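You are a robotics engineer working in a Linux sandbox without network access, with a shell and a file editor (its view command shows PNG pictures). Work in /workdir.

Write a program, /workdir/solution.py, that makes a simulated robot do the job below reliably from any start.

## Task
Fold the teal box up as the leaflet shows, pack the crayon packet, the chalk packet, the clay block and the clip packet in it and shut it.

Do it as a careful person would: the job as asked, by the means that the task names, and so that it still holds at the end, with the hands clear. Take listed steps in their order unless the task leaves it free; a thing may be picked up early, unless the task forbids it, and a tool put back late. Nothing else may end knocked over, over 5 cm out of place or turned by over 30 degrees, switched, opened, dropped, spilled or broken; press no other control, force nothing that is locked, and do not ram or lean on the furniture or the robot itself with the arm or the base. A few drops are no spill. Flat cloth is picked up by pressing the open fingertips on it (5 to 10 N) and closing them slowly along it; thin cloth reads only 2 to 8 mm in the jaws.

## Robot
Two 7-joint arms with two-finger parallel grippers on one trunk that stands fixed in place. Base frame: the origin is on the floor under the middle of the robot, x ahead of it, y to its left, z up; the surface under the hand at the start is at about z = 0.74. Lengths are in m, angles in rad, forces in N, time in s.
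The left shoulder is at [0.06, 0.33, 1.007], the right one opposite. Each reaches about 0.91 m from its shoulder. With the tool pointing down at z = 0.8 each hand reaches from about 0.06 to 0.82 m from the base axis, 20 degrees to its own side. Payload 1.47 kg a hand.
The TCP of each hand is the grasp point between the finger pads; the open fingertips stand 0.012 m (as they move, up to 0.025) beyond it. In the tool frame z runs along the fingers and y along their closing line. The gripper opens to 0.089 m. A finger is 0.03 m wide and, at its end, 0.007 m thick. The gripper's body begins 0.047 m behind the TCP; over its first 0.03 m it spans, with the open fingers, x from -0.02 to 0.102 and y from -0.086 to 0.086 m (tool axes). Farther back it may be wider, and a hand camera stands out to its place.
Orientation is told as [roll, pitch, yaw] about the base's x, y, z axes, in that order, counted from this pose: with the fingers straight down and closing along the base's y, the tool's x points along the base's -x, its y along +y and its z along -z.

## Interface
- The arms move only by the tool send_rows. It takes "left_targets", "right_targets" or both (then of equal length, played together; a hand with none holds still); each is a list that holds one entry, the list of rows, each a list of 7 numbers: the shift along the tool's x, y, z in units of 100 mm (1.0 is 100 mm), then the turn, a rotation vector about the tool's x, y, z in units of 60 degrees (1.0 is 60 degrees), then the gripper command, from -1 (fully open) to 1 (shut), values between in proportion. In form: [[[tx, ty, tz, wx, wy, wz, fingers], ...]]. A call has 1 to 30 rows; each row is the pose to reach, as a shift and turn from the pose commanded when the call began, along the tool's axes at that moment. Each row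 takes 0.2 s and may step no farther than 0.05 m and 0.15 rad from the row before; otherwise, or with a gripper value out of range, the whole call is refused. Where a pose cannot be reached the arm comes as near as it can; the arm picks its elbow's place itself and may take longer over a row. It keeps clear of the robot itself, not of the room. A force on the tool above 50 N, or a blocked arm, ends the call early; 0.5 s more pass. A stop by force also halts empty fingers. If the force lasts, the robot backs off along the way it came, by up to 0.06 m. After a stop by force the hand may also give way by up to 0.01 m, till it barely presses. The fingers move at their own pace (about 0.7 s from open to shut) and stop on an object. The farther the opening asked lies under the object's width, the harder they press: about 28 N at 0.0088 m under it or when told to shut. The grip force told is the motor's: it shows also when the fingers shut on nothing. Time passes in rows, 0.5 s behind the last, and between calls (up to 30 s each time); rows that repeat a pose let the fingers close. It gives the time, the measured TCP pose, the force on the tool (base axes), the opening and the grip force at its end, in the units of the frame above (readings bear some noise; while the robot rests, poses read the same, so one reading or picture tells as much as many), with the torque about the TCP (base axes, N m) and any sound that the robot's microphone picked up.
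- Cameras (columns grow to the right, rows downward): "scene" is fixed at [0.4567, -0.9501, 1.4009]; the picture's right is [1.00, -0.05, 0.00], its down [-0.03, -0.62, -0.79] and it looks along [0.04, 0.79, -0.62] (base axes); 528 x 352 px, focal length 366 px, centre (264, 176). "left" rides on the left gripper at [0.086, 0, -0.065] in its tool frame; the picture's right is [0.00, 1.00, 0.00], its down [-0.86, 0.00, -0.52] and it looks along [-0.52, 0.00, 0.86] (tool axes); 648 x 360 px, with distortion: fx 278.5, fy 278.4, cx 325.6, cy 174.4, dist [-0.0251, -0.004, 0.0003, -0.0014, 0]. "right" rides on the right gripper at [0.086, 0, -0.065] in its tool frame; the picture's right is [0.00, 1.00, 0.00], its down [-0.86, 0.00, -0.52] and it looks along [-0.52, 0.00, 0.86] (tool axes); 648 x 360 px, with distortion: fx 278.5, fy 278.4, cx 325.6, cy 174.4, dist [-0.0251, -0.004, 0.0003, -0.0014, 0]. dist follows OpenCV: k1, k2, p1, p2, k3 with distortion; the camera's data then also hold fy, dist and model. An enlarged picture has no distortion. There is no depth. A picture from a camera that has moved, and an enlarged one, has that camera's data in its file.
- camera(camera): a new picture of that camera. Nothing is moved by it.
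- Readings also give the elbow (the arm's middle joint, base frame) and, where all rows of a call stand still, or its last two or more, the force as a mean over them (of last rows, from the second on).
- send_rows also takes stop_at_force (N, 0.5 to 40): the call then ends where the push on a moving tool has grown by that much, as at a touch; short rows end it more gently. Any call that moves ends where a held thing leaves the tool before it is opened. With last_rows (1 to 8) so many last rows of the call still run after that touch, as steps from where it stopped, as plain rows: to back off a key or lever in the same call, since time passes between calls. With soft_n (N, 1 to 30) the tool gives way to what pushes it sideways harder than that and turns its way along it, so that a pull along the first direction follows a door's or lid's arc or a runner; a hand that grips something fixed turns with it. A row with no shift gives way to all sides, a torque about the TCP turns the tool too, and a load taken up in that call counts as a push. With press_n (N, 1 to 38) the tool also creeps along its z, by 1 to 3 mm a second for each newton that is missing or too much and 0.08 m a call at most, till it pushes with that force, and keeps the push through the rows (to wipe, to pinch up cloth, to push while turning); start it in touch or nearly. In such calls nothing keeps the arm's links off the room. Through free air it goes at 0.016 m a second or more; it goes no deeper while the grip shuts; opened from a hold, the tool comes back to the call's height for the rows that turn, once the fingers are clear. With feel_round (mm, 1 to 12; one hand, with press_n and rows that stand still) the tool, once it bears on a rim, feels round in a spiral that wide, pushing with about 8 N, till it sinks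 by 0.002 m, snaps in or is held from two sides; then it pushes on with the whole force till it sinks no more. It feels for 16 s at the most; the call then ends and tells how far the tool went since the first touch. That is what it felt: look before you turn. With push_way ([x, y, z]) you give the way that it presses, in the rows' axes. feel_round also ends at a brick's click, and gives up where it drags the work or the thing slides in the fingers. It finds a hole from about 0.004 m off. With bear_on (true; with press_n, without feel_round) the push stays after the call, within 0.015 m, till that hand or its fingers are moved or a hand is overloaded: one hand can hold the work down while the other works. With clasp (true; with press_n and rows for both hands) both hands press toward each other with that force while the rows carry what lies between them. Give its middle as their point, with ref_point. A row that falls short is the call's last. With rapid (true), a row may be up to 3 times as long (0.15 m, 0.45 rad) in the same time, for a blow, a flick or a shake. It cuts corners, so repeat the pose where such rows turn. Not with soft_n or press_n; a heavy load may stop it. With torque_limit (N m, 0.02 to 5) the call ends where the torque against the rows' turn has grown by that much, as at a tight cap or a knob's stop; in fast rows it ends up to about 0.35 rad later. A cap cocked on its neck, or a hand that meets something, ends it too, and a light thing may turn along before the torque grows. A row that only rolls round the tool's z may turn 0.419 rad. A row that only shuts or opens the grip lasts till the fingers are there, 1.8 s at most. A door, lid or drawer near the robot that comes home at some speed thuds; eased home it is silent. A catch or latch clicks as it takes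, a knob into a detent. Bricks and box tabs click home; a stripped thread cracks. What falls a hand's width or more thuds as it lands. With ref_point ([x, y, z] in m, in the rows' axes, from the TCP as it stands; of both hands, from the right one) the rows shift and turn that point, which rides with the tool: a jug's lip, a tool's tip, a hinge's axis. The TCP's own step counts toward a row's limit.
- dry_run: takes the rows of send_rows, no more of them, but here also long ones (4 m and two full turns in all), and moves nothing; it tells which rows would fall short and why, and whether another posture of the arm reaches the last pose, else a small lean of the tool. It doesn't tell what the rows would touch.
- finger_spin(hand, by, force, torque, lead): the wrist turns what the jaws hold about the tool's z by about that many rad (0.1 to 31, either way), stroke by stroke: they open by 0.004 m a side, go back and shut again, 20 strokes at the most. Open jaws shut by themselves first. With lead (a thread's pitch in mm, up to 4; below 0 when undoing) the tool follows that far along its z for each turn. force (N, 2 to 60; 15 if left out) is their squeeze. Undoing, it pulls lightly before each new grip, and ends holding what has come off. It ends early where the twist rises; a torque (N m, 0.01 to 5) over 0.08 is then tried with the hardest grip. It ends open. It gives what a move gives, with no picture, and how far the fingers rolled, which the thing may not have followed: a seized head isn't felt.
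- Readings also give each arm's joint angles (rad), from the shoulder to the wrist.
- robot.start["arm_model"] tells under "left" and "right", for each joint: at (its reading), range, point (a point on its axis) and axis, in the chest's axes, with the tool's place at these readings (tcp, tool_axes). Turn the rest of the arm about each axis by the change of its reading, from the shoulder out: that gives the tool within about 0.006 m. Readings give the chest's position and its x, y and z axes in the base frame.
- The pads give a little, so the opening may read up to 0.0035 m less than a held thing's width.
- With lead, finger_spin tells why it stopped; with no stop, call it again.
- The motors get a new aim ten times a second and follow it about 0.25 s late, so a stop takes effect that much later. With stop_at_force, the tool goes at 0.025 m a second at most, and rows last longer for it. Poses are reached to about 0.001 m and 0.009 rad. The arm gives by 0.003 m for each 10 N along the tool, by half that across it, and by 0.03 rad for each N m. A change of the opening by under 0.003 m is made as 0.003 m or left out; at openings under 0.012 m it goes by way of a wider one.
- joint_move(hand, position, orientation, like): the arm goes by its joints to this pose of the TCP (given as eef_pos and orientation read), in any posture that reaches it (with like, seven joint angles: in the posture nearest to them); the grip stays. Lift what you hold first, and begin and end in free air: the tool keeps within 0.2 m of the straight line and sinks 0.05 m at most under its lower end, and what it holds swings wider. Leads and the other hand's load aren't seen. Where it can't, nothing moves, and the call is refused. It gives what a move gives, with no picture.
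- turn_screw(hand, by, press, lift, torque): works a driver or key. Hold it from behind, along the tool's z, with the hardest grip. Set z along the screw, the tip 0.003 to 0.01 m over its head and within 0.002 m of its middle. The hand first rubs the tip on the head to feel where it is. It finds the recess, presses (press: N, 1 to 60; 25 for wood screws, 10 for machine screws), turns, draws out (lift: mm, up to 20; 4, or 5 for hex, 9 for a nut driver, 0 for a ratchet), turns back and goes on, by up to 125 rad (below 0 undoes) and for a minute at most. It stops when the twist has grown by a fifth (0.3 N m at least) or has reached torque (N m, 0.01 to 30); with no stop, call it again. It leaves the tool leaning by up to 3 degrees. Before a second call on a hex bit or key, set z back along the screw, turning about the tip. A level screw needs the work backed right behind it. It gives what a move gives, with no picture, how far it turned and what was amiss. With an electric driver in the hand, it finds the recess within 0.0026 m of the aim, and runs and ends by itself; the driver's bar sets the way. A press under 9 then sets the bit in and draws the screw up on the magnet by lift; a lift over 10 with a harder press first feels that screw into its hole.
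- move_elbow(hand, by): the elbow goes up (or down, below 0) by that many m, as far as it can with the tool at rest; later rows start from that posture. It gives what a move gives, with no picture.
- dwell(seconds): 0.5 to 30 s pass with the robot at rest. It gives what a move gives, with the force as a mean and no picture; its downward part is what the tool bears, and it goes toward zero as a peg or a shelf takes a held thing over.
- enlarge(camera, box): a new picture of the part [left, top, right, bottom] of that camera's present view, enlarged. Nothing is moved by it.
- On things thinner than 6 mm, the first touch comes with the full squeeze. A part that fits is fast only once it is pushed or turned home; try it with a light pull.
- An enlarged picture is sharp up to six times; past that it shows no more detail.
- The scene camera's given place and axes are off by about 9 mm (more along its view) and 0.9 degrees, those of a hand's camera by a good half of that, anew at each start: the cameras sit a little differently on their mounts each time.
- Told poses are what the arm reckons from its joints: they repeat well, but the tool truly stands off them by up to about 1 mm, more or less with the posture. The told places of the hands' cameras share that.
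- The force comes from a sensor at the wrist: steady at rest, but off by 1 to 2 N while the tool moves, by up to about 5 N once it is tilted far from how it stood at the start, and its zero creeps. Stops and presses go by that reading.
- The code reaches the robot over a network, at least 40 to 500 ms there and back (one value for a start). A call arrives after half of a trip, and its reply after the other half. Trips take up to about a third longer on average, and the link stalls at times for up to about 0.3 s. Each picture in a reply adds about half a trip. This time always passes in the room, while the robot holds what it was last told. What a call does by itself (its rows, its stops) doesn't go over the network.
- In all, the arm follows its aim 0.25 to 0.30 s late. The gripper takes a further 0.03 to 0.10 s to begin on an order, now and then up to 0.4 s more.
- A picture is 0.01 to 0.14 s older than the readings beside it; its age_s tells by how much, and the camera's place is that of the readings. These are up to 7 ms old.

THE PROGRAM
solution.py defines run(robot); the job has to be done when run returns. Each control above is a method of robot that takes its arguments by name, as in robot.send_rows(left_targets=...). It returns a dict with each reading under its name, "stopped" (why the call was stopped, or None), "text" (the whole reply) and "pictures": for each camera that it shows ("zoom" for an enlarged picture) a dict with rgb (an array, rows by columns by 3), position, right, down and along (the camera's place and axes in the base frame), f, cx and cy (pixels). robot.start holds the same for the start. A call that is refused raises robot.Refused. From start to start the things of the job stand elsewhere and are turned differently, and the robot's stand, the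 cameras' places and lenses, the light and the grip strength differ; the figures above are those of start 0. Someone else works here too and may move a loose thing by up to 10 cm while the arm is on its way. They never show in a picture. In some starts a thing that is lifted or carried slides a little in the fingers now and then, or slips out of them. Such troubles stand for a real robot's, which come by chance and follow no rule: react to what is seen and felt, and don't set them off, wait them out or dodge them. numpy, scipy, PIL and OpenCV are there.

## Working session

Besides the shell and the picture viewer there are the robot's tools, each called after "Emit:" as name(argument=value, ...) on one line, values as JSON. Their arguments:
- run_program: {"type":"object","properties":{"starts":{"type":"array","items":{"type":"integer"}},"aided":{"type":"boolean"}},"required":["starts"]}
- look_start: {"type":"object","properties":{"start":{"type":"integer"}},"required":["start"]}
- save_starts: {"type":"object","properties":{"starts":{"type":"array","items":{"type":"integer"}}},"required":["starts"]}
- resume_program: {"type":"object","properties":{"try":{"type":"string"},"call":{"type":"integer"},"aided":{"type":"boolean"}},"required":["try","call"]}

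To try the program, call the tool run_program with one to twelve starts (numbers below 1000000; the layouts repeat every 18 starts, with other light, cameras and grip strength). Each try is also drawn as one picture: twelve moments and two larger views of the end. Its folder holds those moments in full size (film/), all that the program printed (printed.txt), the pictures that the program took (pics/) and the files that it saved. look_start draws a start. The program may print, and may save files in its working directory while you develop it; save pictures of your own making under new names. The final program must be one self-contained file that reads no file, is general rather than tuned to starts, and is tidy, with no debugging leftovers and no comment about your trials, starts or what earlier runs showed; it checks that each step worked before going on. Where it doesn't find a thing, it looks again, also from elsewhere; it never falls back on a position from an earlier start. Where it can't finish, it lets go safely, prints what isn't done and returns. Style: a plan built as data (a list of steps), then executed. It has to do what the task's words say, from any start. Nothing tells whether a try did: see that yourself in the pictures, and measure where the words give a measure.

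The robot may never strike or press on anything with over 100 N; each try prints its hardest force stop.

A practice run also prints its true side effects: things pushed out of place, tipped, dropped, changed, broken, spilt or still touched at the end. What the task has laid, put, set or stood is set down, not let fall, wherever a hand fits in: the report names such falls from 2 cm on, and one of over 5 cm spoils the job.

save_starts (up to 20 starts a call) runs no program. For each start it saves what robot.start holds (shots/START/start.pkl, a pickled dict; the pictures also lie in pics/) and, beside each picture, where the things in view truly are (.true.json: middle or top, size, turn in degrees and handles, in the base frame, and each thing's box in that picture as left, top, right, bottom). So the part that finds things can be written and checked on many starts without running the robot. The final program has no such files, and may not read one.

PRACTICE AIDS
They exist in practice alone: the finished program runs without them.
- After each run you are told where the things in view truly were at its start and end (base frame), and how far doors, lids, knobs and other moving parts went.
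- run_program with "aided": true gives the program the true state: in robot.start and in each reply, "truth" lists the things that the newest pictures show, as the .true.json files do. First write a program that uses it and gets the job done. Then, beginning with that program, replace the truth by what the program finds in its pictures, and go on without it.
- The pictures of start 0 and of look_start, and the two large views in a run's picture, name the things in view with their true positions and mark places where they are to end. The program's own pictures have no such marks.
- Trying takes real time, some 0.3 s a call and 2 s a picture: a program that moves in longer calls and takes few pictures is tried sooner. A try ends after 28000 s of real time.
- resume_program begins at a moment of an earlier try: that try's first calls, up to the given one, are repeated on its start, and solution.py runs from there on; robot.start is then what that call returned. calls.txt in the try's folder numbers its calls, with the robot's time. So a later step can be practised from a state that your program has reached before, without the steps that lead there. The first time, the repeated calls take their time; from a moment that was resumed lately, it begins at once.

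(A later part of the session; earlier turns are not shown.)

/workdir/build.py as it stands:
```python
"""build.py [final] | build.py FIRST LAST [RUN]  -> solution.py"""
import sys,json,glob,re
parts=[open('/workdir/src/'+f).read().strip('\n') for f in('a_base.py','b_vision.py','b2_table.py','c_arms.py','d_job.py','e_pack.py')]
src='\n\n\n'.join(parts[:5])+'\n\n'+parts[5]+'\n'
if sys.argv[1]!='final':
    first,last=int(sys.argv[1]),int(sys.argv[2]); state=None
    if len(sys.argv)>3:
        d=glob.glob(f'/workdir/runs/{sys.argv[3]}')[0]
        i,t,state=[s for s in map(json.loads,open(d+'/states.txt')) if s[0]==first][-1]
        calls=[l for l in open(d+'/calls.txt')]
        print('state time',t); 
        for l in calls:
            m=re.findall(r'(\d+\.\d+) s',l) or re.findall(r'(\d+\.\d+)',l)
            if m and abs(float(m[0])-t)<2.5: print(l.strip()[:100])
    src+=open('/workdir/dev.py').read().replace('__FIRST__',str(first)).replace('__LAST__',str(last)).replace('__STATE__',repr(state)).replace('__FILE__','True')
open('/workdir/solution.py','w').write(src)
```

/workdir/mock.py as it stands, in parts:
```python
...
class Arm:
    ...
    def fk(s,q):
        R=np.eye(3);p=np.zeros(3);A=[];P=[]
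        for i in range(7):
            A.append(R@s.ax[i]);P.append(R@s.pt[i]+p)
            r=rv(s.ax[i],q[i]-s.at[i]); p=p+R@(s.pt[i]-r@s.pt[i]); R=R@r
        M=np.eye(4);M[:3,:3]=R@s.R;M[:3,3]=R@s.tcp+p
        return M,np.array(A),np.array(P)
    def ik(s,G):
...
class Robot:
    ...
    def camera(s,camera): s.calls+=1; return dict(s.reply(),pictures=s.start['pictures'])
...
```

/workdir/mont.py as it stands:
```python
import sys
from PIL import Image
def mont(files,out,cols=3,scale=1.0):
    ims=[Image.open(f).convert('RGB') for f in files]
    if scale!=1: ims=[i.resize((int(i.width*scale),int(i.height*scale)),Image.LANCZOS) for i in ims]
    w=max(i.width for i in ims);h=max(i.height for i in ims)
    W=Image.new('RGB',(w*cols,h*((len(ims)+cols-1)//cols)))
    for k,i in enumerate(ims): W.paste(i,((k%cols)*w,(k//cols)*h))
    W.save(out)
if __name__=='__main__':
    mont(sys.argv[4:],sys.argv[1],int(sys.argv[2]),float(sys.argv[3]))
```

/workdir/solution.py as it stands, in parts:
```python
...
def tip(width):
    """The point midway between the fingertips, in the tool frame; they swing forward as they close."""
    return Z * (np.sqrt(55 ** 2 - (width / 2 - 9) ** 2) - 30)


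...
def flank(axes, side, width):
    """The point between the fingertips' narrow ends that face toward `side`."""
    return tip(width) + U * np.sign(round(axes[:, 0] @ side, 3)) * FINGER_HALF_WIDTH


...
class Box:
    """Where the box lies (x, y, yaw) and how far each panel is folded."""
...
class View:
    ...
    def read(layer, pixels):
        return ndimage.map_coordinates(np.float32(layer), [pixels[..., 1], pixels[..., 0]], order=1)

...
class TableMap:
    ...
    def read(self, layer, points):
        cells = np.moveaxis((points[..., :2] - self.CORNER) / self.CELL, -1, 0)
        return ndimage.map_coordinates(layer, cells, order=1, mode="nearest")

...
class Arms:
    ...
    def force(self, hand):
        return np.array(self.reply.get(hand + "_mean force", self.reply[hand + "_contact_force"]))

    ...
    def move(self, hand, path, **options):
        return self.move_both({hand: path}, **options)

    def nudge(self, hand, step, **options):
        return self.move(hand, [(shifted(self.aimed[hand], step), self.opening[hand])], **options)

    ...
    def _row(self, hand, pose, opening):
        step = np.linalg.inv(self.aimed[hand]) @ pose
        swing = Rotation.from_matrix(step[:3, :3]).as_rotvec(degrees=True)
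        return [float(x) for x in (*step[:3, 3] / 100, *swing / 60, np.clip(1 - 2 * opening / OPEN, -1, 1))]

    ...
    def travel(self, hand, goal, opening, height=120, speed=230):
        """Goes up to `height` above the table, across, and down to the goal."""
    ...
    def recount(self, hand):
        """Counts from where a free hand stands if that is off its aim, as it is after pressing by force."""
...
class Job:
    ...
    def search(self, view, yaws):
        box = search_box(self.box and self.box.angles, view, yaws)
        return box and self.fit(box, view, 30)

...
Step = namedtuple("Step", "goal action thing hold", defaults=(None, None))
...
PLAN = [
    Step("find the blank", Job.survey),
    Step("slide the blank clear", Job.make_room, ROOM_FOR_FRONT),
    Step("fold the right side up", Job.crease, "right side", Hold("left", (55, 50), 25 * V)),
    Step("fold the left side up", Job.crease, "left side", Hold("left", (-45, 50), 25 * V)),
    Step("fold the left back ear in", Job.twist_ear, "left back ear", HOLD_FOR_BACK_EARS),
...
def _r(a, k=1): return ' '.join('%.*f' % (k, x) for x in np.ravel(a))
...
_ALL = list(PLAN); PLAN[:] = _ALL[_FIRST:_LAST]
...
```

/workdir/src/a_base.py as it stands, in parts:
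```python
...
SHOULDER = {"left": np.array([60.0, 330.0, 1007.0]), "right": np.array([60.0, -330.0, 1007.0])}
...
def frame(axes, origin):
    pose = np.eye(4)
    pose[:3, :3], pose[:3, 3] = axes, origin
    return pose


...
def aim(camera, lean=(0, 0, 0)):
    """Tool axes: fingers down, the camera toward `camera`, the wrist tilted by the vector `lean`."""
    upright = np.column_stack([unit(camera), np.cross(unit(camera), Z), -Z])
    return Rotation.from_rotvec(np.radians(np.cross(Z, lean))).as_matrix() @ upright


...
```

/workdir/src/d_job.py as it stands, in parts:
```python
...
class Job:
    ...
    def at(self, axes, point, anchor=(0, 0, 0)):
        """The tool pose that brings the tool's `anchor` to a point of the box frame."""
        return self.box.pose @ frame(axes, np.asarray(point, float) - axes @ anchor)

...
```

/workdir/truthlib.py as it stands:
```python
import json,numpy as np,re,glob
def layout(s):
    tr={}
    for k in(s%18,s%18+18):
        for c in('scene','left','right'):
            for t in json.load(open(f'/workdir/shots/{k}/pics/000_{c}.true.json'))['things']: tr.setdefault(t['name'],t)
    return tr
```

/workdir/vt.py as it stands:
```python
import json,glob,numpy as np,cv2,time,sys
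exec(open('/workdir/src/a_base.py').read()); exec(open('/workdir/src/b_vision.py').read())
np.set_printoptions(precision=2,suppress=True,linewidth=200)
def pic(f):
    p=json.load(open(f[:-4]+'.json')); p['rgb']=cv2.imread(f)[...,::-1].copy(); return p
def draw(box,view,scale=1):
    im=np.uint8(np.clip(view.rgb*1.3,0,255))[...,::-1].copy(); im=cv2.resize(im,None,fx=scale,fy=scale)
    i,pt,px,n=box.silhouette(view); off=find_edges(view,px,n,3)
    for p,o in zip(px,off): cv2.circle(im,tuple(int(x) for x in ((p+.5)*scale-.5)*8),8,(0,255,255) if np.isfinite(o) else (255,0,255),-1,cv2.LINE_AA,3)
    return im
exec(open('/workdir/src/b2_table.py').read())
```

Emit:
run_program(starts=[9,13,8], aided=true)

```text
start 9: the program ran to its end; ended at 521 s after 262 calls; force stops 0; side effects: none; picture: runs/044_start9/film.png
truly, at the start (base frame, m): teal box middle [0.515, -0.069, 0.741], turned 179.0 degrees; crayon packet middle [0.727, 0.292, 0.757], turned 118.0 degrees; teal box inside top [0.515, -0.071, 0.743], turned 179.0 degrees; chalk packet middle [0.686, 0.371, 0.759], turned 118.0 degrees; clay block middle [0.612, 0.231, 0.758], turned 118.0 degrees; clip packet middle [0.57, 0.311, 0.758], turned 118.0 degrees; teal box back wall middle [0.512, -0.182, 0.741], turned to -0.0 degrees (shut 90.0, open 0.0); teal box right side middle [0.387, -0.066, 0.741], turned to 0.0 degrees (shut 90.0, open 0.0); teal box right back ear middle [0.384, -0.178, 0.741], turned to 0.0 degrees (shut 90.0, open 0.0); teal box front wall middle [0.518, 0.044, 0.741], turned to -0.0 degrees (shut 90.0, open 0.0); teal box left side middle [0.643, -0.072, 0.741], turned to 0.0 degrees (shut 90.0, open 0.0); teal box left back ear middle [0.64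, -0.185, 0.741], turned to 0.0 degrees (shut 90.0, open 0.0); teal box wall top middle [0.519, 0.074, 0.741], turned to -0.0 degrees (shut 90.0, open 0.0); order board middle [0.649, 0.301, 0.744], turned 118.0 degrees; teal box right front ear middle [0.39, 0.047, 0.741], turned to -0.0 degrees (shut 90.0, open 0.0); teal box lid middle [0.509, -0.29, 0.741], turned to 0.0 degrees (shut 90.0, open 0.0)
truly, at the end (base frame, m): teal box middle [0.501, -0.092, 0.741], turned 180.0 degrees; crayon packet middle [0.727, 0.292, 0.757], turned 118.0 degrees; teal box inside top [0.501, -0.093, 0.743], turned 180.0 degrees; chalk packet middle [0.686, 0.371, 0.759], turned 118.0 degrees; clay block middle [0.612, 0.231, 0.758], turned 118.0 degrees; clip packet middle [0.57, 0.311, 0.758], turned 118.0 degrees; teal box lid middle [0.5, -0.313, 0.742], turned to -0.0 degrees (shut 90.0, open 0.0); teal box right back ear middle [0.427, -0.176, 0.769], turned to 87.1 degrees (shut 90.0, open 0.0); teal box back wall middle [0.5, -0.205, 0.742], turned to 0.0 degrees (shut 90.0, open 0.0); teal box right lid wing middle [0.382, -0.316, 0.742], turned to 0.1 degrees (shut 90.0, open 0.0); teal box left back ear middle [0.575, -0.176, 0.771], turned to 87.2 degrees (shut 90.0, open 0.0); teal box lid flap middle [0.5, -0.416, 0.742], turned to 0.0 degrees (shut 90.0, open 0.0); teal box left lid wing middle [0.618, -0.317, 0.742], turned to 0.1 degrees (shut 90.0, open 0.0); teal box right side middle [0.398, -0.091, 0.768], turned to 87.0 degrees (shut 90.0, open 0.0); teal box left side middle [0.605, -0.092, 0.768], turned to 84.5 degrees (shut 90.0, open 0.0); teal box right front ear middle [0.427, -0.006, 0.769], turned to 86.3 degrees (shut 90.0, open 0.0)
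truly, parts that move: teal box back wall turns from 90 (shut) to 0 (open) degrees: -0 at the start, -0.4 to 0.7 on the way, 0 at the end; teal box right side turns from 90 (shut) to 0 (open) degrees: 0 at the start, 0 to 146.7 on the way, 87 at the end; teal box right back ear turns from 90 (shut) to 0 (open) degrees: 0 at the start, -27.9 to 149.9 on the way, 87.1 at the end; teal box front wall turns from 90 (shut) to 0 (open) degrees: -0 at the start, -0.1 to 90.5 on the way, 33.5 at the end; teal box left side turns from 90 (shut) to 0 (open) degrees: 0 at the start, 0 to 143 on the way, 84.5 at the end; teal box left back ear turns from 90 (shut) to 0 (open) degrees: 0 at the start, -18.5 to 150.2 on the way, 87.2 at the end; teal box wall top turns from 90 (shut) to 0 (open) degrees: -0 at the start, -0.3 to 97.4 on the way, 53 at the end; teal box right front ear turns from 90 (shut) to 0 (open) degrees: -0 at the start, -27.9 to 149.1 on the way, 86.3 at the end
Could not roll the inner wall down: the inner wall sprang back
Could not roll the inner wall down: the inner wall sprang back
Could not roll the inner wall down: the inner wall sprang back
Could not roll the inner wall down: the box does not look as expected
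Not done: roll the inner wall down, slide the box within reach, fold the right wing, fold the left wing, fold the flap, fold the back wall up, pack the crayon packet, pack the chalk packet, pack the clay block, pack the clip packet, shut the lid

start 13: the program ran to its end; ended at 607 s after 333 calls; force stops 0; side effects: none; picture: runs/044_start13/film.png
truly, at the start (base frame, m): teal box middle [0.571, -0.254, 0.741], turned -169.0 degrees; crayon packet middle [0.702, 0.025, 0.757], turned 91.0 degrees; teal box inside top [0.571, -0.256, 0.743], turned -169.0 degrees; chalk packet middle [0.701, 0.115, 0.759], turned 91.0 degrees; clay block middle [0.572, 0.024, 0.758], turned 91.0 degrees; clip packet middle [0.571, 0.114, 0.758], turned 91.0 degrees; teal box right front ear middle [0.424, -0.169, 0.741], turned to -0.0 degrees (shut 90.0, open 0.0); teal box right side middle [0.445, -0.279, 0.741], turned to 0.0 degrees (shut 90.0, open 0.0); teal box front wall middle [0.549, -0.143, 0.741], turned to -0.0 degrees (shut 90.0, open 0.0); teal box wall top middle [0.543, -0.114, 0.741], turned to -0.0 degrees (shut 90.0, open 0.0); teal box inner wall middle [0.538, -0.085, 0.741], turned to -0.0 degrees (shut 90.0, open 0.0); order board middle [0.636, 0.069, 0.744], turned 91.0 degrees; teal box right back ear middle [0.467, -0.389, 0.741], turned to 0.0 degrees (shut 90.0, open 0.0); teal box back wall middle [0.593, -0.365, 0.741], turned to -0.0 degrees (shut 90.0, open 0.0); teal box left front ear middle [0.675, -0.119, 0.741], turned to -0.0 degrees (shut 90.0, open 0.0); teal box left side middle [0.697, -0.229, 0.741], turned to 0.0 degrees (shut 90.0, open 0.0)
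truly, at the end (base frame, m): teal box middle [0.47, -0.27, 0.741], turned -174.0 degrees; crayon packet middle [0.702, 0.025, 0.757], turned 91.0 degrees; teal box inside top [0.47, -0.271, 0.743], turned -174.0 degrees; chalk packet middle [0.701, 0.115, 0.759], turned 91.0 degrees; clay block middle [0.572, 0.024, 0.758], turned 91.0 degrees; teal box right back ear middle [0.406, -0.362, 0.769], turned to 86.9 degrees (shut 90.0, open 0.0); teal box left back ear middle [0.553, -0.346, 0.77], turned to 87.3 degrees (shut 90.0, open 0.0); teal box back wall middle [0.482, -0.382, 0.741], turned to 0.0 degrees (shut 90.0, open 0.0); teal box right side middle [0.368, -0.28, 0.768], turned to 87.8 degrees (shut 90.0, open 0.0); teal box left side middle [0.573, -0.259, 0.768], turned to 85.7 degrees (shut 90.0, open 0.0); teal box inner wall middle [0.456, -0.127, 0.804], turned to 6.5 degrees (shut 90.0, open 0.0); teal box right front ear middle [0.389, -0.193, 0.769], turned to 86.7 degrees (shut 90.0, open 0.0); teal box left front ear middle [0.535, -0.178, 0.77], turned to 87.0 degrees (shut 90.0, open 0.0); teal box front wall middle [0.459, -0.163, 0.758], turned to 38.1 degrees (shut 90.0, open 0.0); teal box wall top middle [0.457, -0.14, 0.777], turned to 20.1 degrees (shut 90.0, open 0.0); teal box lid middle [0.493, -0.49, 0.741], turned to -0.0 degrees (shut 90.0, open 0.0)
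truly, parts that move: teal box right front ear turns from 90 (shut) to 0 (open) degrees: -0 at the start, -63.7 to 149.5 on the way, 86.7 at the end; teal box right side turns from 90 (shut) to 0 (open) degrees: 0 at the start, 0 to 156.3 on the way, 87.8 at the end; teal box front wall turns from 90 (shut) to 0 (open) degrees: -0 at the start, -0.1 to 82.5 on the way, 38.1 at the end; teal box wall top turns from 90 (shut) to 0 (open) degrees: -0 at the start, -0.4 to 42.8 on the way, 20.1 at the end; teal box inner wall turns from 90 (shut) to 0 (open) degrees: -0 at the start, -1.1 to 19.9 on the way, 6.5 at the end; teal box right back ear turns from 90 (shut) to 0 (open) degrees: 0 at the start, -63.7 to 149.8 on the way, 86.9 at the end; teal box back wall turns from 90 (shut) to 0 (open) degrees: -0 at the start, -0.7 to 1.3 on the way, 0 at the end; teal box left front ear turns from 90 (shut) to 0 (open) degrees: -0 at the start, -24 to 149.4 on the way, 87 at the end
Could not slide the blank clear: the box does not slide into place
Could not fold the front wall up: the front wall did not come up
Could not fold the front wall up: the box does not slide into place
Could not fold the front wall up: the box does not slide into place
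Could not fold the front wall up: the box does not look as expected
Not done: fold the front wall up, roll the inner wall down, slide the box within reach, fold the right wing, fold the left wing, fold the flap, fold the back wall up, pack the crayon packet, pack the chalk packet, pack the clay block, pack the clip packet, shut the lid

start 8: the program ran to its end; ended at 886 s after 450 calls; force stops 0; side effects: none; picture: runs/044_start8/film.png
truly, at the start (base frame, m): teal box middle [0.392, -0.173, 0.741], turned -172.0 degrees; crayon packet middle [0.466, 0.224, 0.757], turned 129.0 degrees; teal box inside top [0.392, -0.175, 0.743], turned -172.0 degrees; chalk packet middle [0.41, 0.294, 0.759], turned 129.0 degrees; clay block middle [0.365, 0.143, 0.758], turned 129.0 degrees; clip packet middle [0.308, 0.213, 0.758], turned 129.0 degrees; order board middle [0.387, 0.219, 0.744], turned 129.0 degrees; teal box front wall middle [0.376, -0.061, 0.741], turned to -0.0 degrees (shut 90.0, open 0.0); teal box wall top middle [0.372, -0.031, 0.741], turned to -0.0 degrees (shut 90.0, open 0.0); teal box inner wall middle [0.368, -0.002, 0.741], turned to -0.0 degrees (shut 90.0, open 0.0); teal box left front ear middle [0.503, -0.044, 0.741], turned to -0.0 degrees (shut 90.0, open 0.0); teal box right front ear middle [0.25, -0.079, 0.741], turned to -0.0 degrees (shut 90.0, open 0.0); teal box left side middle [0.519, -0.155, 0.741], turned to 0.0 degrees (shut 90.0, open 0.0); teal box right side middle [0.265, -0.191, 0.741], turned to 0.0 degrees (shut 90.0, open 0.0); teal box back wall middle [0.408, -0.285, 0.741], turned to -0.0 degrees (shut 90.0, open 0.0); teal box left back ear middle [0.534, -0.267, 0.741], turned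 to 0.0 degrees (shut 90.0, open 0.0)
truly, at the end (base frame, m): teal box middle [0.391, -0.11, 0.742], turned 176.0 degrees; crayon packet middle [0.466, 0.224, 0.757], turned 129.0 degrees; teal box inside top [0.391, -0.112, 0.743], turned 176.0 degrees; chalk packet middle [0.41, 0.294, 0.759], turned 129.0 degrees; clay block middle [0.365, 0.143, 0.758], turned 129.0 degrees; clip packet middle [0.308, 0.213, 0.758], turned 129.0 degrees; teal box lid middle [0.375, -0.331, 0.741], turned to 0.0 degrees (shut 90.0, open 0.0); teal box left lid wing middle [0.492, -0.343, 0.742], turned to 0.3 degrees (shut 90.0, open 0.0); teal box left back ear middle [0.457, -0.2, 0.769], turned to 87.7 degrees (shut 90.0, open 0.0); teal box back wall middle [0.383, -0.223, 0.741], turned to -0.0 degrees (shut 90.0, open 0.0); teal box right lid wing middle [0.257, -0.326, 0.742], turned to 0.2 degrees (shut 90.0, open 0.0); teal box lid flap middle [0.367, -0.434, 0.742], turned to 0.1 degrees (shut 90.0, open 0.0); teal box right back ear middle [0.313, -0.189, 0.768], turned to 87.3 degrees (shut 90.0, open 0.0); teal box left side middle [0.493, -0.118, 0.768], turned to 89.0 degrees (shut 90.0, open 0.0); box leaflet middle [0.671, -0.289, 0.873], turned -89.0 degrees; teal box right side middle [0.29, -0.103, 0.768], turned to 89.4 degrees (shut 90.0, open 0.0)
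truly, parts that move: teal box front wall turns from 90 (shut) to 0 (open) degrees: -0 at the start, -0.1 to 90.5 on the way, 89.5 at the end; teal box wall top turns from 90 (shut) to 0 (open) degrees: -0 at the start, -0.3 to 97.7 on the way, 86.8 at the end; teal box inner wall turns from 90 (shut) to 0 (open) degrees: -0 at the start, -1.7 to 108.3 on the way, 92.4 at the end; teal box left front ear turns from 90 (shut) to 0 (open) degrees: -0 at the start, -27.9 to 148.2 on the way, 89.6 at the end; teal box right front ear turns from 90 (shut) to 0 (open) degrees: -0 at the start, -31.8 to 148.5 on the way, 89.6 at the end; teal box left side turns from 90 (shut) to 0 (open) degrees: 0 at the start, 0 to 146.6 on the way, 89 at the end; teal box right side turns from 90 (shut) to 0 (open) degrees: 0 at the start, 0 to 147.8 on the way, 89.4 at the end; teal box back wall turns from 90 (shut) to 0 (open) degrees: -0 at the start, -0.4 to 1.7 on the way, -0 at the end
Could not slide the blank clear: the box does not slide into place
Could not slide the box within reach: the box does not slide into place
Could not slide the box within reach: the box does not slide into place
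Could not fold the right wing: the edge slipped off the finger
Could not fold the right wing: the edge slipped off the finger
Could not fold the right wing: the edge slipped off the finger
Could not fold the right wing: the edge slipped off the finger
Not done: fold the right wing, fold the left wing, fold the flap, fold the back wall up, pack the crayon packet, pack the chalk packet, pack the clay block, pack the clip packet, shut the lid
```

```bash
cd /workdir; awk '/STEP 8 /{f=1} f{print} /FAILED 9/{exit}' runs/044_start9/log.txt | cut -c1-150; echo ======; awk '/STEP 9 /{f=1} f{print} /STEP 10/{exit}' runs/044_start8/log.txt | cut -c1-150
```

```text
 291 STEP 8 fold the front wall up #135
 294    release:835 l 83.4 178.7 81.4 w10.1 F 1 1 -0   
 300  LOOK #28 523.2 -67.5 -1.6 | 2.2 -0.5 0.4 | e0.28 n179 m626 
 303    hold:814 r -0.2 -41.9 15.2 w29.7 F 0 0 0   
 305    hold:821 r 0.5 -41.9 9.4 w30.1 F -1 -0 14 off9  
 306    hold:824 r 0.3 -41.8 9.2 w31.1 F -3 1 28 off18  
 306  LOOK #29 523.4 -67.4 -1.6 | 2.4 -0.4 0.4 | e0.28 n171 m574 
 310    prise:874 l -0.6 184.7 2.7 w36.0 F -3 1 7 off4  
 311    prise:877 l -0.8 178.7 2.8 w36.4 F 0 4 0   
 316    prise:879 l -0.9 143.0 54.3 w35.7 F -0 2 -0   wt13
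 317    prise:883 l -1.0 185.0 30.0 w35.7 F -0 1 -1   
 322    raise_front:989 l 0.5 133.6 46.3 w36.4 F 1 4 0   fw13 wt43 iw14
 324    raise_front:990 l 0.7 144.7 32.1 w3.2 F 1 -2 0   fw9 wt48 iw17
 328    raise_front:993 l 0.3 89.0 80.2 w3.2 F -1 4 -5 off3  fw84 wt10 rfe89 iw-3
 330    raise_front:994 l 0.2 119.6 71.7 w30.1 F 0 1 -0   fw48 wt24 rfe87 iw5
 332    raise_front:995 l 0.7 119.1 115.9 w30.1 F -0 0 -1   fw41
 334  LOOK #30 519.4 -70.5 -0.8 | -2.6 -1.5 0.2 | e0.42 n174 m481 rs96/87 fw32/41 wt31/23 iw11/5
 334 STEP 9 roll the inner wall down #156
 337    roll_front:1013 l 1.3 152.2 63.4 w0.0 F -2 5 5   fw17 wt51 iw15
 343     >> held thing in row 26 (left hand):
 344    _go_on:599 r 4.0 -40.8 9.1 w30.8 F -4 -4 33 off18  rs90 fw90 ls90 wt97 rfe91 lfe91 iw55
 345    _go_on:604 l 2.6 75.2 17.6 w28.3 F 4 1 2 off5  
 345    roll_front:1014 l 2.6 75.2 17.6 w28.3 F 4 1 2 off5  
 346    roll_front:1020 l 2.7 77.5 16.9 w24.1 F 2 2 6 off6  iw61
 348    roll_front:1020 l 2.5 78.3 17.1 w23.1 F 3 1 5 off6  iw63
 349    roll_front:1020 l 2.7 78.9 17.1 w22.0 F 4 -1 3 off7  wt93 iw68
 350    roll_front:1020 l 2.6 79.0 17.2 w22.0 F 2 -0 5 off8  
 351    roll_front:1020 l 2.6 79.3 17.2 w21.3 F 4 -2 0 off5  wt91 iw72
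 352    roll_front:1020 l 1.7 80.6 17.5 w19.9 F 5 -1 -0   wt86 iw78
 354    roll_front:1020 l 1.3 80.7 18.9 w19.2 F 5 -1 -4   wt84 iw82
 355    roll_front:1023 l 0.1 79.2 22.3 w30.4 F 1 -3 -0 off5  fw88 iw69
 356    roll_front:1024 l -0.8 82.6 81.4 w30.1 F 0 1 -1   rs87 fw51 ls85 wt56 rfe87 lfe88 iw43
 358  LOOK #31 520.0 -69.6 -0.5 | -2.0 -1.6 0.5 | e0.50 n171 m238 rs95/87 fw51/51 wt64/56 iw43/43
 358 FAILED 9 Failed('the inner wall sprang back')
======
 461 STEP 9 roll the inner wall down #220
 464    roll_front:1013 l 0.8 151.0 63.9 w0.0 F -0 5 6   fw18 wt50 iw17
 471     >> held thing in row 26 (left hand):
 472    _go_on:599 r 4.9 -40.6 8.8 w31.6 F -0 -2 34 off13  fw90 wt97 iw56 lfe90 rfe90 ls90 rs90
 474     >> held thing in row 1 (left hand): 
 475    _go_on:599 r 5.2 -40.3 8.6 w31.6 F -2 -3 35 off13  
 476    _go_on:604 l 2.0 75.9 15.9 w28.1 F 0 4 6 off4  
 476    _go_on:604 l 2.0 75.9 15.9 w28.1 F 0 4 6 off4  
 476    roll_front:1014 l 2.0 75.9 15.9 w28.1 F 0 4 6 off4  
 478     >> held thing in row 3 (left hand): 
 479    _go_on:599 r 5.0 -40.9 8.6 w32.0 F -2 -5 36 off13  iw62
 480    _go_on:604 l 0.2 77.4 11.6 w25.6 F -1 2 3   
 480    roll_front:1020 l 0.2 77.4 11.6 w25.6 F -1 2 3   
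 482    roll_front:1020 l 0.3 78.2 11.8 w24.0 F -0 -1 2   wt93 iw68
 484    roll_front:1020 l 0.3 80.0 11.8 w20.8 F -0 -4 2   wt84 iw81
 485    roll_front:1020 l 0.3 80.4 11.8 w20.0 F -0 -2 4   iw84
 486    roll_front:1020 l 0.2 81.0 11.9 w18.8 F -0 -3 -1   wt79 iw89
 488    roll_front:1020 l 0.4 85.4 12.6 w9.6 F 1 3 -4 off5  wt72 iw108
 489    roll_front:1023 l 0.3 82.4 18.6 w29.6 F 0 0 1   wt78 iw101
 491    roll_front:1024 l -0.0 82.9 79.6 w29.6 F 0 0 -0   
 493  LOOK #42 364.3 -176.0 6.3 | -5.7 -1.0 0.3 | e0.64 n153 m77 rs99/90 wt85/80 iw94/100
 498     >> heard: click, click
 498    roll_front:1031 l 0.6 80.3 56.8 w60.8 F -1 2 8 off5  wt82 iw98
 500    roll_front:1031 l 0.8 80.1 56.1 w61.6 F -2 6 17 off10  wt86 iw93
 502     >> held thing in row 3 (left hand): 
 503    _go_on:599 r 6.6 -41.8 8.6 w32.0 F -2 -5 36 off13  
 504    _go_on:604 l -0.4 82.0 85.6 w58.8 F 0 0 0   
 504    roll_front:1034 l -0.4 82.0 85.6 w58.8 F 0 0 0   
 508  LOOK #43 364.1 -175.4 6.2 | -5.9 -0.4 0.2 | e0.68 n143 m391 rs100/90
 508 STEP 10 slide the box within reach #247
```

```bash
cd /workdir && awk '/STEP 1 /{f=1} f{print} /FAILED/{exit}' runs/044_start13/log.txt | grep -v travel| cut -c1-130; echo ======; awk '/STEP 1 /{f=1} f{print} /FAILED/{exit}' runs/044_start8/log.txt | grep LOOK| cut -c1-130; sed -n 144,175p lib1.py | cut -c1-250
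```

```text
  37 STEP 1 slide the blank clear #19
  40     >> left hand out of reach, approached as far as the arm can: row 4 (row 4: the arm is stretched; short by 0.02 m and 0.0 
  52  LOOK #10 571.6 -253.3 11.2 | 0.6 0.7 0.2 | e0.26 n316 m0 
  56  LOOK #11 571.3 -253.3 11.3 | 0.3 0.7 0.3 | e0.36 n195 m0 
  60    slide:858 r -0.5 -45.5 8.3 w70.0 F 0 0 0   
  62    slide:859 r -0.6 -45.5 2.9 w70.5 F -1 1 4   
  65    slide:862 r -103.9 -41.8 2.6 w71.2 F 3 1 7   
  66    slide:863 r -107.0 -41.7 67.7 w70.0 F 0 0 0 off5  
  69  LOOK #12 526.2 -265.2 9.9 | 0.2 0.8 -0.1 | e0.35 n201 m0 
  74    slide:858 r -0.2 -44.8 7.2 w70.0 F -0 0 0   
  74    slide:859 r -0.2 -45.1 3.0 w70.5 F -2 1 4   
  77    slide:862 r -55.7 -39.7 2.7 w71.2 F 4 -0 7   
  78     >> held thing in row 2 (right hand):
  79    _go_on:604 r -56.6 -39.8 72.5 w70.0 F -0 -0 0   
  79    slide:863 r -56.6 -39.8 72.5 w70.0 F -0 -0 0   
  81  LOOK #13 504.4 -268.2 8.4 | 0.4 0.8 0.4 | e0.33 n180 m0 
  86    slide:858 r 0.0 -45.2 7.7 w70.0 F 0 -0 0   
  87    slide:859 r -0.1 -44.8 3.0 w70.7 F -2 1 5   
  89    slide:862 r -32.5 -42.0 2.7 w71.2 F 3 0 7   
  90     >> held thing in row 2 (right hand):
  91    _go_on:604 r -32.6 -42.1 72.9 w70.0 F 0 0 0   
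  91    slide:863 r -32.6 -42.1 72.9 w70.0 F 0 0 0   
  93  LOOK #14 493.2 -269.4 7.4 | 0.2 0.6 0.4 | e0.34 n165 m0 
  98    slide:858 r 0.4 -45.0 7.4 w70.0 F -0 -0 -0   
  99    slide:859 r 0.6 -45.0 3.2 w70.5 F -2 -0 6   
 101    slide:862 r -21.7 -42.9 2.9 w70.7 F 3 1 6   
 102    slide:863 r -24.1 -42.5 68.8 w70.0 F -0 -0 -0 off5  
 105  LOOK #15 485.4 -269.5 6.7 | 0.4 1.5 -0.3 | e0.37 n162 m0 
 110    slide:858 r 0.4 -44.1 7.9 w70.0 F -0 -0 0   
 111    slide:859 r 0.8 -45.1 3.1 w70.0 F -1 -0 3   
 113    slide:862 r -12.8 -43.7 2.7 w71.2 F 1 -1 9   
 114     >> held thing in row 2 (right hand):
 115    _go_on:604 r -13.3 -43.8 72.0 w70.0 F -0 -0 0   
 115    slide:863 r -13.3 -43.8 72.0 w70.0 F -0 -0 0   
 115 FAILED 1 Failed('the box does not slide into place')
======
  49  LOOK #10 392.9 -171.4 7.9 | 0.9 1.6 -0.1 | e0.32 n262 m0 
  54  LOOK #11 392.6 -171.9 7.8 | 0.6 1.1 -0.2 | e0.35 n187 m0 
  67  LOOK #12 383.6 -173.6 6.8 | 0.6 0.4 -0.2 | e0.35 n190 m0 
  80  LOOK #13 378.3 -174.2 6.2 | 0.3 0.8 0.2 | e0.35 n188 m0 
  93  LOOK #14 374.7 -174.4 5.7 | 0.7 1.6 -0.3 | e0.35 n189 m0 
 106  LOOK #15 373.0 -174.6 5.5 | 1.0 1.4 -0.5 | e0.35 n190 m0 
def front(g,h):
    H=np.array([0,86.5,0]); o=V; L=110; w=36
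    R=aim(U,6*o); at=padpt(R,o,w)
    g.travel(h,g.P(R,H+o*(L+5)+Z*8,at),w)
    g.go(h,[(g.P(R,H+o*(L+5)-Z*0.6,at),w),(g.P(R,H+o*(L-2)-Z*0.6,at),w)],v=0.02); g.rep('at edge',h,at)
    C=g.cmd[h]; path=[]
    for z in (1.5,3,5,8,12,16,20,24,28,32,36,40,44,48,52):
        G=C.copy(); G[:3,3]+=g.B[:3,:3]@(-o*0.0085*z*z+Z*z)/1000; path.append((G,w))
    g.go(h,path,wait=7,press_n=15,push_way=g.way(h,-o)); g.rep('up',h,at)
    g.shift(h,g.B[:3,:3]@(o*42-Z*25),sync=True,v=0.08,hold=1); g.rep('let go',h,at)
    g.locate()
    R=aim(U,15*o); at=padpt(R,o,w)
    def pt(v,z): return (g.P(R,[0,v,z],at),w)
    g.go(h,[pt(203,3),pt(192,3),pt(187,7),pt(181,19),pt(171,30),pt(159,38),pt(149,41)],v=0.06,hold=1); g.rep('curled',h,at)
    def held(th,l,w=0,r=31):
        t=np.radians(th); R=aim(U,l*o); m=np.radians(90-l)
        p=H+Z*1.5+53.1*(o*np.cos(t)+Z*np.sin(t))+7*(o*np.cos(m)+Z*np.sin(m))-R[:,2]*(r-7-2.5*min(1,th/30))
        return (g.P(R,p,[0,0,tipz(0)]),w)
    g.go(h,[held(0,15,24,40),held(0,15,16),held(0,15)],hold=3); g.rep('gripped',h)
    for a in(0,30,60):
        g.go(h,[held(t,15-t/6) for t in np.linspace(a,a+30,5)],v=0.08,hold=1); g.rep('lifted',h)
    g.go(h,[held(t,0) for t in (80,70,60,52)]+[held(52,0,30)],v=0.08,hold=1); g.rep('back',h)
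    g.go(h,[held(52,0,30,75)],v=0.1); g.rep('off',h)
def roll(g,h):
    def pt(v,z,w,l):
        R=aim(U,l*V); return (g.P(R,[0,v,z],padpt(R,-V,w)),w)
    g.go(h,[pt(160,115,0,25),pt(150,62,0,25)],v=0.12)
    g.go(h,[pt(*a) for a in((125,62,0,25),(105,68,0,25),(85,70,0,28),(70,72,0,30),(68,72,45,30),(50,67,45,30),(47,57,45,22),(46,47,45,15),(48,36,42,10),(53,27,37,5),(58,20,31,0),(62,13,27,0))],v=0.04,hold=1); g.rep('ready',h)
    for a in((65,11,24,0),(70,11,19,0),(76,11,13,0),(82,11,0,0),(82,14,0,0),(82,17,0,0)):
        if g.r['left_gripper_width']<0.013: break
        g.go(h,[pt(*a)],v=0.05,hold=2); g.rep(('roll',a),h)
    g.go(h,[pt(68,19,30,0)],v=0.08,hold=1); g.rep('open',h); g.go(h,[pt(68,80,30,0)],v=0.08,hold=1); g.rep('rolled',h)
```

```bash
cd /workdir && awk '/STEP 11 /{f=1} f{print} /FAILED 11/{exit}' runs/044_start8/log.txt | cut -c1-150; grep -A3 "prise:874" runs/044_start8/log.txt | grep -v "^--" | cut -c1-110 | head -12; echo =====;  awk '/STEP 8 /{f=1} f{print} /FAILED 8/{exit}' runs/044_start13/log.txt | cut -c1-150; ls runs/044_start9/pics | grep png | sed -n '31,34p'; ls runs/044_start8/pics | grep png | sed -n '45,46p'
```

```text
 702 STEP 11 fold the right wing #363
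 708  LOOK #65 392.8 -112.5 -4.3 | 0.8 0.5 -0.3 | e0.62 n141 m0 
 712    hold:814 l 49.8 -197.8 14.0 w29.6 F -0 -0 1   
 714    hold:821 l 49.9 -197.8 9.2 w29.6 F 1 -0 8 off8  
 716    hold:824 l 49.0 -197.8 8.9 w31.2 F -1 -1 27 off28  
 716  LOOK #66 393.0 -112.6 -4.3 | 1.0 0.4 -0.3 | e0.66 n134 m0 
 720     >> right hand out of reach, approached as far as the arm can: row 5 (row 5: joint 2, 4 at its end (1 is at the shoulder); short by 0.031 m an
 720    travel:627 r -123.9 -214.4 45.4 w44.0 F 0 0 0 off31  
 721     >> right hand out of reach, approached as far as the arm can: row 1 (row 1: joint 2, 4 at its end (1 is at the shoulder); short by 0.009 m an
 721    travel:630 r -124.1 -214.7 44.2 w44.0 F 0 0 0 off30  
 723     >> right hand out of reach, approached as far as the arm can: row 3 (row 3: joint 2, 4 at its end (1 is at the shoulder); short by 0.006 m an
 723    prise:874 r -122.1 -214.5 34.8 w44.0 F 0 0 0 off36  
 726    prise:877 r -113.9 -214.5 69.9 w44.0 F 0 0 0 off36  
 730    prise:879 r -22.0 -214.4 98.2 w44.0 F 0 0 -0   
 730 FAILED 11 Failed('the edge slipped off the finger')
 175    prise:874 r -138.7 51.2 2.6 w44.8 F -2 -3 10 off3  
 176    prise:877 r -131.9 51.2 3.2 w44.8 F -5 2 5   
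 181    prise:879 r -116.0 49.2 36.0 w46.0 F -9 -1 2   rs38
 182    prise:883 r -139.8 50.5 27.4 w43.6 F 0 -0 0 off4  rs14
 227    prise:874 r 139.8 50.5 2.1 w44.4 F 1 -1 5 off3  
 228    prise:877 r 131.5 49.9 3.1 w44.4 F 2 0 2   
 232    prise:879 r 114.5 49.0 39.3 w46.0 F 8 -1 2   ls44
 234    prise:883 r 137.8 49.8 27.2 w44.0 F -0 0 0 off5  ls18
 436    prise:874 l -0.3 184.7 2.3 w36.0 F -2 2 10 off3  
 437    prise:877 l -0.3 178.6 2.3 w36.9 F -1 5 5   
 442    prise:879 l -0.5 148.2 54.0 w35.6 F 1 0 0   wt9
 444    prise:883 l -0.0 190.9 29.2 w35.6 F 0 0 0   
=====
 382 STEP 8 fold the front wall up #191
 385    release:835 l 84.7 178.1 81.5 w9.2 F 0 -0 0   
 390  LOOK #38 482.0 -266.5 7.1 | 1.0 0.5 0.1 | e0.35 n188 m105 rs92/88
 393    hold:814 r 0.3 -42.0 14.2 w29.5 F -0 -0 0   
 395    hold:821 r -0.3 -42.0 8.8 w30.5 F -1 1 16 off8  
 396    hold:824 r -0.6 -41.9 8.6 w31.2 F -2 2 28 off14  
 396  LOOK #39 481.8 -266.5 7.0 | 0.8 0.5 0.0 | e0.38 n192 m132 rs93/88
 399    prise:874 l -0.1 185.1 1.7 w36.0 F -2 2 6   
 401    prise:877 l -0.2 178.9 1.7 w36.0 F -1 3 1   
 406    prise:879 l 1.9 148.4 54.0 w36.7 F 0 6 3   fw4 wt37 iw16
 407    prise:883 l -0.5 187.0 28.6 w35.5 F 0 -0 0 off4  fw-0 wt12 iw1
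 412    raise_front:989 l 0.8 133.4 45.7 w36.0 F -0 4 1   fw13 wt42 iw14
 414    raise_front:990 l 1.2 144.4 32.9 w3.2 F 1 -4 0 off3  fw11 iw20
 418    raise_front:993 l 0.6 89.0 80.9 w3.2 F -1 3 -5   rfe89 fw82 wt9 iw-1 ls86
 420    raise_front:994 l 0.1 119.8 71.2 w30.0 F -0 1 0   rfe87 fw48 wt22 iw7
 422    raise_front:995 l -0.0 119.1 116.9 w30.0 F -0 0 -0   fw40
 423  LOOK #40 480.3 -269.9 7.7 | -2.7 0.1 0.7 | e0.55 n166 m220 rs96/88 fw22/40 wt35/20 iw18/7
 423 FAILED 8 Failed('the front wall did not come up')
171_left.png
175_left.png
190_left.png
207_left.png
281_left.png
290_left.png
```

```bash
cd /workdir && cat > t7.py <<'EOF'
from vt import *
import mock,pickle
from truthlib import layout
st=pickle.load(open('shots/8/start.pkl','rb')); m=st['arm_model']['right']
print(np.array(m['range']).T); A=mock.Arm(m,np.array(st['chest position'])); M,ax,P=A.fk(A.at); print((P*1000).round(),M[:3,3]*1000)
for lean in (6,12):
  print('lean',lean)
  for y in (-150,-200,-250,-300,-350,-400,-450,-500,-550):
    A.q=A.at.copy(); lo=None
    for x in np.r_[np.linspace(430,380,6),np.arange(370,120,-5)]:
        G=frame(aim(-V,-lean*U),(x/1000,y/1000,0.765))
        for k in range(3): e=A.ik(G)
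        if x<371 and (e[0]>0.001 or e[1]>0.01): break
        lo=x; q=A.q.copy()
    print(y,lo,q.round(2), 'wrist dist %.0f'%np.linalg.norm((np.array([lo,y,765])-300*aim(-V,-lean*U)[:,2]-SHOULDER['right'])[:2]))
EOF
python3 t7.py; grep -n "joint" runs/044_start8/printed.txt | head -3; P=runs/044_start9/pics; python3 mont.py v/m.png 2 0.9 $P/171_left.png $P/190_left.png runs/044_start8/pics/281_left.png runs/044_start8/film/11*.png 2>&1 | tail -1; ls runs/044_start8/film
```

```text
[[-3.05 -2.02 -3.05 -0.05 -3.05 -1.66 -3.05]
 [ 3.05  2.06  3.05  3.16  3.05  3.11  3.05]]
[[  60. -330. 1007.]
 [  60. -330. 1007.]
 [   6. -386. 1290.]
 [  47. -355. 1303.]
 [ 322. -138. 1319.]
 [ 322. -138. 1319.]
 [ 382.  -90. 1222.]] [ 381.9  -90.2 1072.6]
lean 6
-150 380.0 [-1.06  1.26  1.53  2.57 -1.54  1.28 -3.05] wrist dist 340
-200 380.0 [-1.27  1.28  1.55  2.64 -1.56  1.29 -3.05] wrist dist 317
-250 380.0 [-1.48  1.29  1.56  2.7  -1.56  1.27 -3.05] wrist dist 300
-300 380.0 [-1.67  1.29  1.56  2.73 -1.56  1.26 -3.05] wrist dist 290
-350 380.0 [ 1.3  -1.31 -1.59  2.73 -1.57  1.26 -3.05] wrist dist 289
-400 380.0 [ 1.16 -1.34 -1.59  2.71 -1.57  1.28 -3.05] wrist dist 297
-450 380.0 [ 1.06 -1.38 -1.6   2.66 -1.57  1.3  -3.05] wrist dist 313
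-500 380.0 [ 0.99 -1.43 -1.6   2.58 -1.57  1.33 -3.05] wrist dist 335
-550 380.0 [ 0.95 -1.47 -1.61  2.49 -1.57  1.37 -3.05] wrist dist 363
lean 12
-150 380.0 [-1.06  0.88  1.48  2.63 -1.52  0.93 -3.05] wrist dist 314
-200 380.0 [-1.29  0.91  1.52  2.71 -1.56  0.92 -3.05] wrist dist 289
-250 380.0 [-1.52  0.89  1.54  2.77 -1.57  0.86 -3.05] wrist dist 270
-300 380.0 [-1.73  0.89  1.54  2.8  -1.57  0.82 -3.05] wrist dist 259
-350 380.0 [ 1.23 -0.92 -1.61  2.8  -1.57  0.82 -3.05] wrist dist 258
-400 380.0 [ 1.09 -0.99 -1.63  2.78 -1.57  0.86 -3.05] wrist dist 267
-450 380.0 [ 0.98 -1.1  -1.65  2.72 -1.57  0.93 -3.05] wrist dist 284
-500 380.0 [ 0.91 -1.21 -1.67  2.65 -1.57  1.02 -3.05] wrist dist 309
-550 380.0 [ 0.87 -1.32 -1.67  2.55 -1.57  1.1  -3.05] wrist dist 339
00_0s.png
01_40s.png
02_69s.png
03_108s.png
04_151s.png
05_221s.png
06_277s.png
07_383s.png
08_535s.png
09_702s.png
10_781s.png
11_886s.png
```

```bash
cd /workdir && cat > t7.py <<'EOF'
from vt import *
import mock,pickle
st=pickle.load(open('shots/8/start.pkl','rb')); m=st['arm_model']['right']
A=mock.Arm(m,np.array(st['chest position'])); A.rg[6]=[-9,9]
for q4 in (2.6,2.7,2.8,2.9,3.0,3.16):
    q=A.at.copy(); q[3]=q4; P=A.fk(q)[2]; print(q4,'%.0f'%(1000*np.linalg.norm(P[4]-P[0])),end='; ')
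print(st['right_joint angles'],A.at)
EOF
python3 t7.py; grep "out of reach" runs/044_start8/calls.txt | head -2;  grep -c . runs/044_start8/calls.txt; P=runs/044_start9/pics; python3 mont.py v/m.png 2 0.9 $P/171_left.png $P/190_left.png runs/044_start8/pics/281_left.png runs/044_start8/film/10*.png; grep -h "reach" runs/044_start*/log.txt | cut -c1-170 | awk '{$1="";print}' | sort | uniq -c | sort -rn | head -20
```

```text
2.6 298; 2.7 269; 2.8 240; 2.9 211; 3.0 181; 3.16 134; [0.806, -0.267, -0.143, 2.012, -0.038, 1.393, -2.466] [ 0.81 -0.27 -0.14  2.01 -0.04  1.39 -2.47]
450
      3  >> right hand out of reach, approached as far as the arm can: row 3 (row 3: joint 4 at its end (1 is at the shoulder); short by 0.006 m and 0.0 rad)
      2  >> right hand out of reach, approached as far as the arm can: row 5 (row 5: joint 2, 4 at its end (1 is at the shoulder); short by 0.031 m and 0.0 rad)
      1  STEP 10 slide the box within reach #357
      1  STEP 10 slide the box within reach #247
      1  >> right hand out of reach, approached as far as the arm can: row 5 (row 5: joint 2, 4 at its end (1 is at the shoulder); short by 0.03 m and 0.0 rad)
      1  >> right hand out of reach, approached as far as the arm can: row 5 (row 5: joint 2, 4 at its end (1 is at the shoulder); short by 0.027 m and 0.0 rad)
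      1  >> right hand out of reach, approached as far as the arm can: row 4 (row 4: the arm would meet the robot's body; short by 0.015 m and 0.017 rad)
      1  >> right hand out of reach, approached as far as the arm can: row 3 (row 3: joint 2, 4 at its end (1 is at the shoulder); short by 0.006 m and 0.0 rad)
      1  >> right hand out of reach, approached as far as the arm can: row 2 (row 2: joint 2, 4 at its end (1 is at the shoulder); short by 0.012 m and 0.0 rad)
      1  >> right hand out of reach, approached as far as the arm can: row 2 (row 2: joint 2, 4 at its end (1 is at the shoulder); short by 0.011 m and 0.0 rad)
      1  >> right hand out of reach, approached as far as the arm can: row 2 (row 2: joint 2, 4 at its end (1 is at the shoulder); short by 0.01 m and 0.0 rad)
      1  >> right hand out of reach, approached as far as the arm can: row 1 (row 1: joint 2, 4 at its end (1 is at the shoulder); short by 0.009 m and 0.0 rad)
      1  >> left hand out of reach, approached as far as the arm can: row 4 (row 4: the arm is stretched; short by 0.02 m and 0.0 rad)
```

View /workdir/v/m.png

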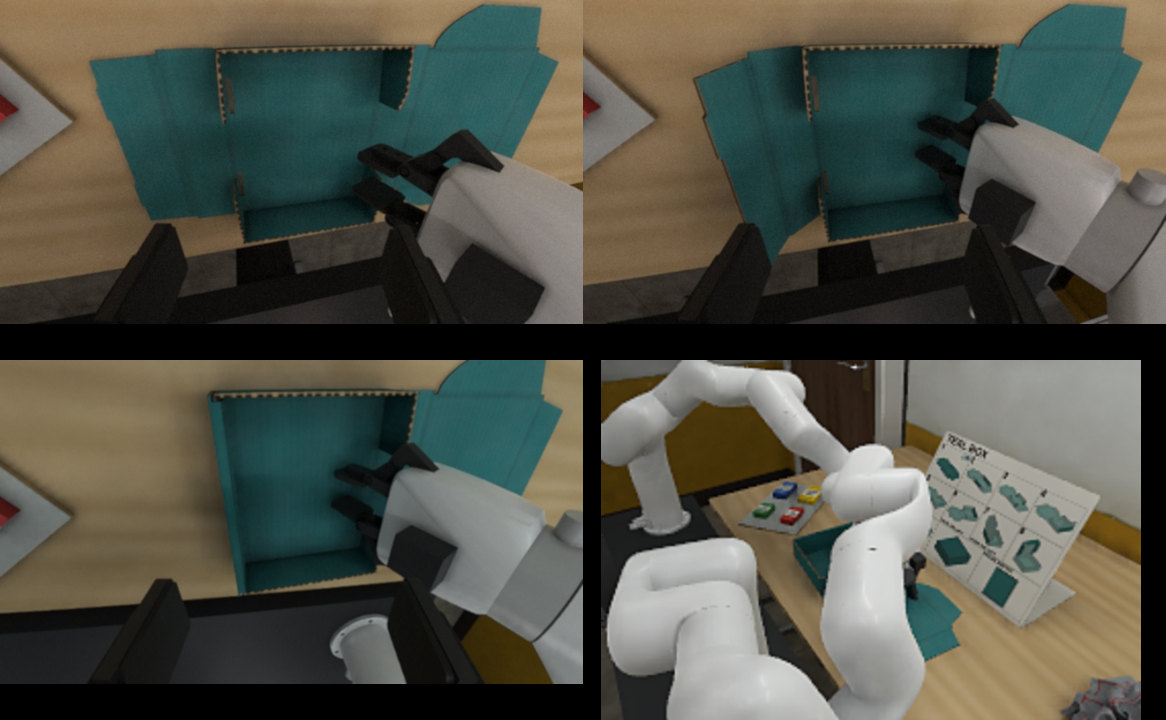

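```bash
cd /workdir && cat t6.py truthlib.py | cut -c1-220; ls runs/044_start9/pics | sed -n '1,4p'; grep -B3 -A2 "robot's body" runs/044_start8/log.txt | cut -c1-120
cat >> build.py <<'EOF'
import os
if os.environ.get('PROBE'): open('/workdir/solution.py','a').write('\n'+open(os.environ['PROBE']).read())
EOF
cat > p1.py <<'EOF'
def _probe(job):
    a=job.arms; h='right'; rb=job.robot
    def truth():
        r=rb.camera(camera='scene'); b=[t for t in r['truth'] if t['name']=='teal box'][0]; return np.array([1000*b['centre'][0],1000*b['centre'][1],b['yaw']+180])
    job.box=Box(truth()); sg=-1
    for w,F,speed,lean in ((70,3,80,0),(70,15,80,0),(70,28,80,0),(70,7,15,0),(0,10,80,0),(89,10,80,0),(70,10,200,0),(70,10,80,25),(70,10,80,25),(30,10,80,0)):
        p=truth(); job.box=Box(p); ax=aim(-V,-lean*V); an=flank(ax,-V,w) if lean else tip(w)
        a.travel(h,job.at(ax,(0,-45,8),an),w,height=20)
        a.move(h,[(job.at(ax,(0,-45,1.5),an),w)],speed=30)
        a.move(h,[(job.at(ax,(0,-45+sg*40,1.5),an),w)],speed=speed,wait=6,rest=1,press_n=F); f=a.force(h)
        a.nudge(h,30*Z); a.recount(h); print('w',w,'F',F,'speed',speed,'lean',lean,'cmd',sg*40,'moved',_r(truth()-p),'force',_r(f)); sg=-sg
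    for lean in (6,12):
        for y in (-150,-230,-330,-400,-460):
            ax=aim(-V,-lean*U); a.travel(h,frame(ax,(420,y,800)),44,height=60)
            xs=np.arange(410,119,-10); r=rb.dry_run(right_targets=[[a._row(h,frame(ax,(x,y,765)),44) for x in xs]]); t=r['text']
            m=re.search(r'row (\d+)',t); print('lean',lean,'y',y,'first short x',m and xs[int(m.group(1))-1],t[:110] if y==-330 else '')
_ALL.append(Step('probe',_probe)); PLAN[:]=_ALL[-1:]
_state=lambda job:0
EOF
PROBE=p1.py python3 build.py 0 0
```

```text
from vt import *
rows=[]
for s in (1,8,13):
    fs=[f for f in sorted(glob.glob(f'runs/041_start{s}/pics/*.png')) if 'scene' not in f and '000_' not in f]
    vs=[View(pic(f),np.zeros(6)) for f in fs[:2]]; v=vs[0]
    im=np.uint8(np.clip(v.rgb*1.2,0,255))[...,::-1].copy(); k=im.copy(); k[v.wood]=(0,120,255)
    for p in PACKETS.values(): k[packet_patch(v,p,749)]=(255,0,255)
    m=TableMap(vs); mp=np.zeros((230,360,3),np.uint8); mp[m.to_edge>0]=(90,140,180); mp[m.things]=255
    rows.append(np.hstack([im,k,cv2.resize(mp[::-1,::-1].copy(),(563,360))]))
cv2.imwrite('v/a.png',np.vstack(rows))
import json,numpy as np,re,glob
def layout(s):
    tr={}
    for k in(s%18,s%18+18):
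        for c in('scene','left','right'):
            for t in json.load(open(f'/workdir/shots/{k}/pics/000_{c}.true.json'))['things']: tr.setdefault(t['name'],t)
    return tr
000_left.json
000_left.png
000_right.json
000_right.png
 176    prise:877 r -131.9 51.2 3.2 w44.8 F -5 2 5   
 181    prise:879 r -116.0 49.2 36.0 w46.0 F -9 -1 2   rs38
 182    prise:883 r -139.8 50.5 27.4 w43.6 F 0 -0 0 off4  rs14
 185     >> right hand out of reach, approached as far as the arm can: row 4 (row 4: the arm would meet the robot's body
 185    crease:922 r -142.5 8.3 15.1 w32.4 F 0 0 0 off30  
 189    crease:928 r -50.1 9.4 27.3 w31.2 F -7 -4 17 off31  rfe-21 rs145 rbe-21
```

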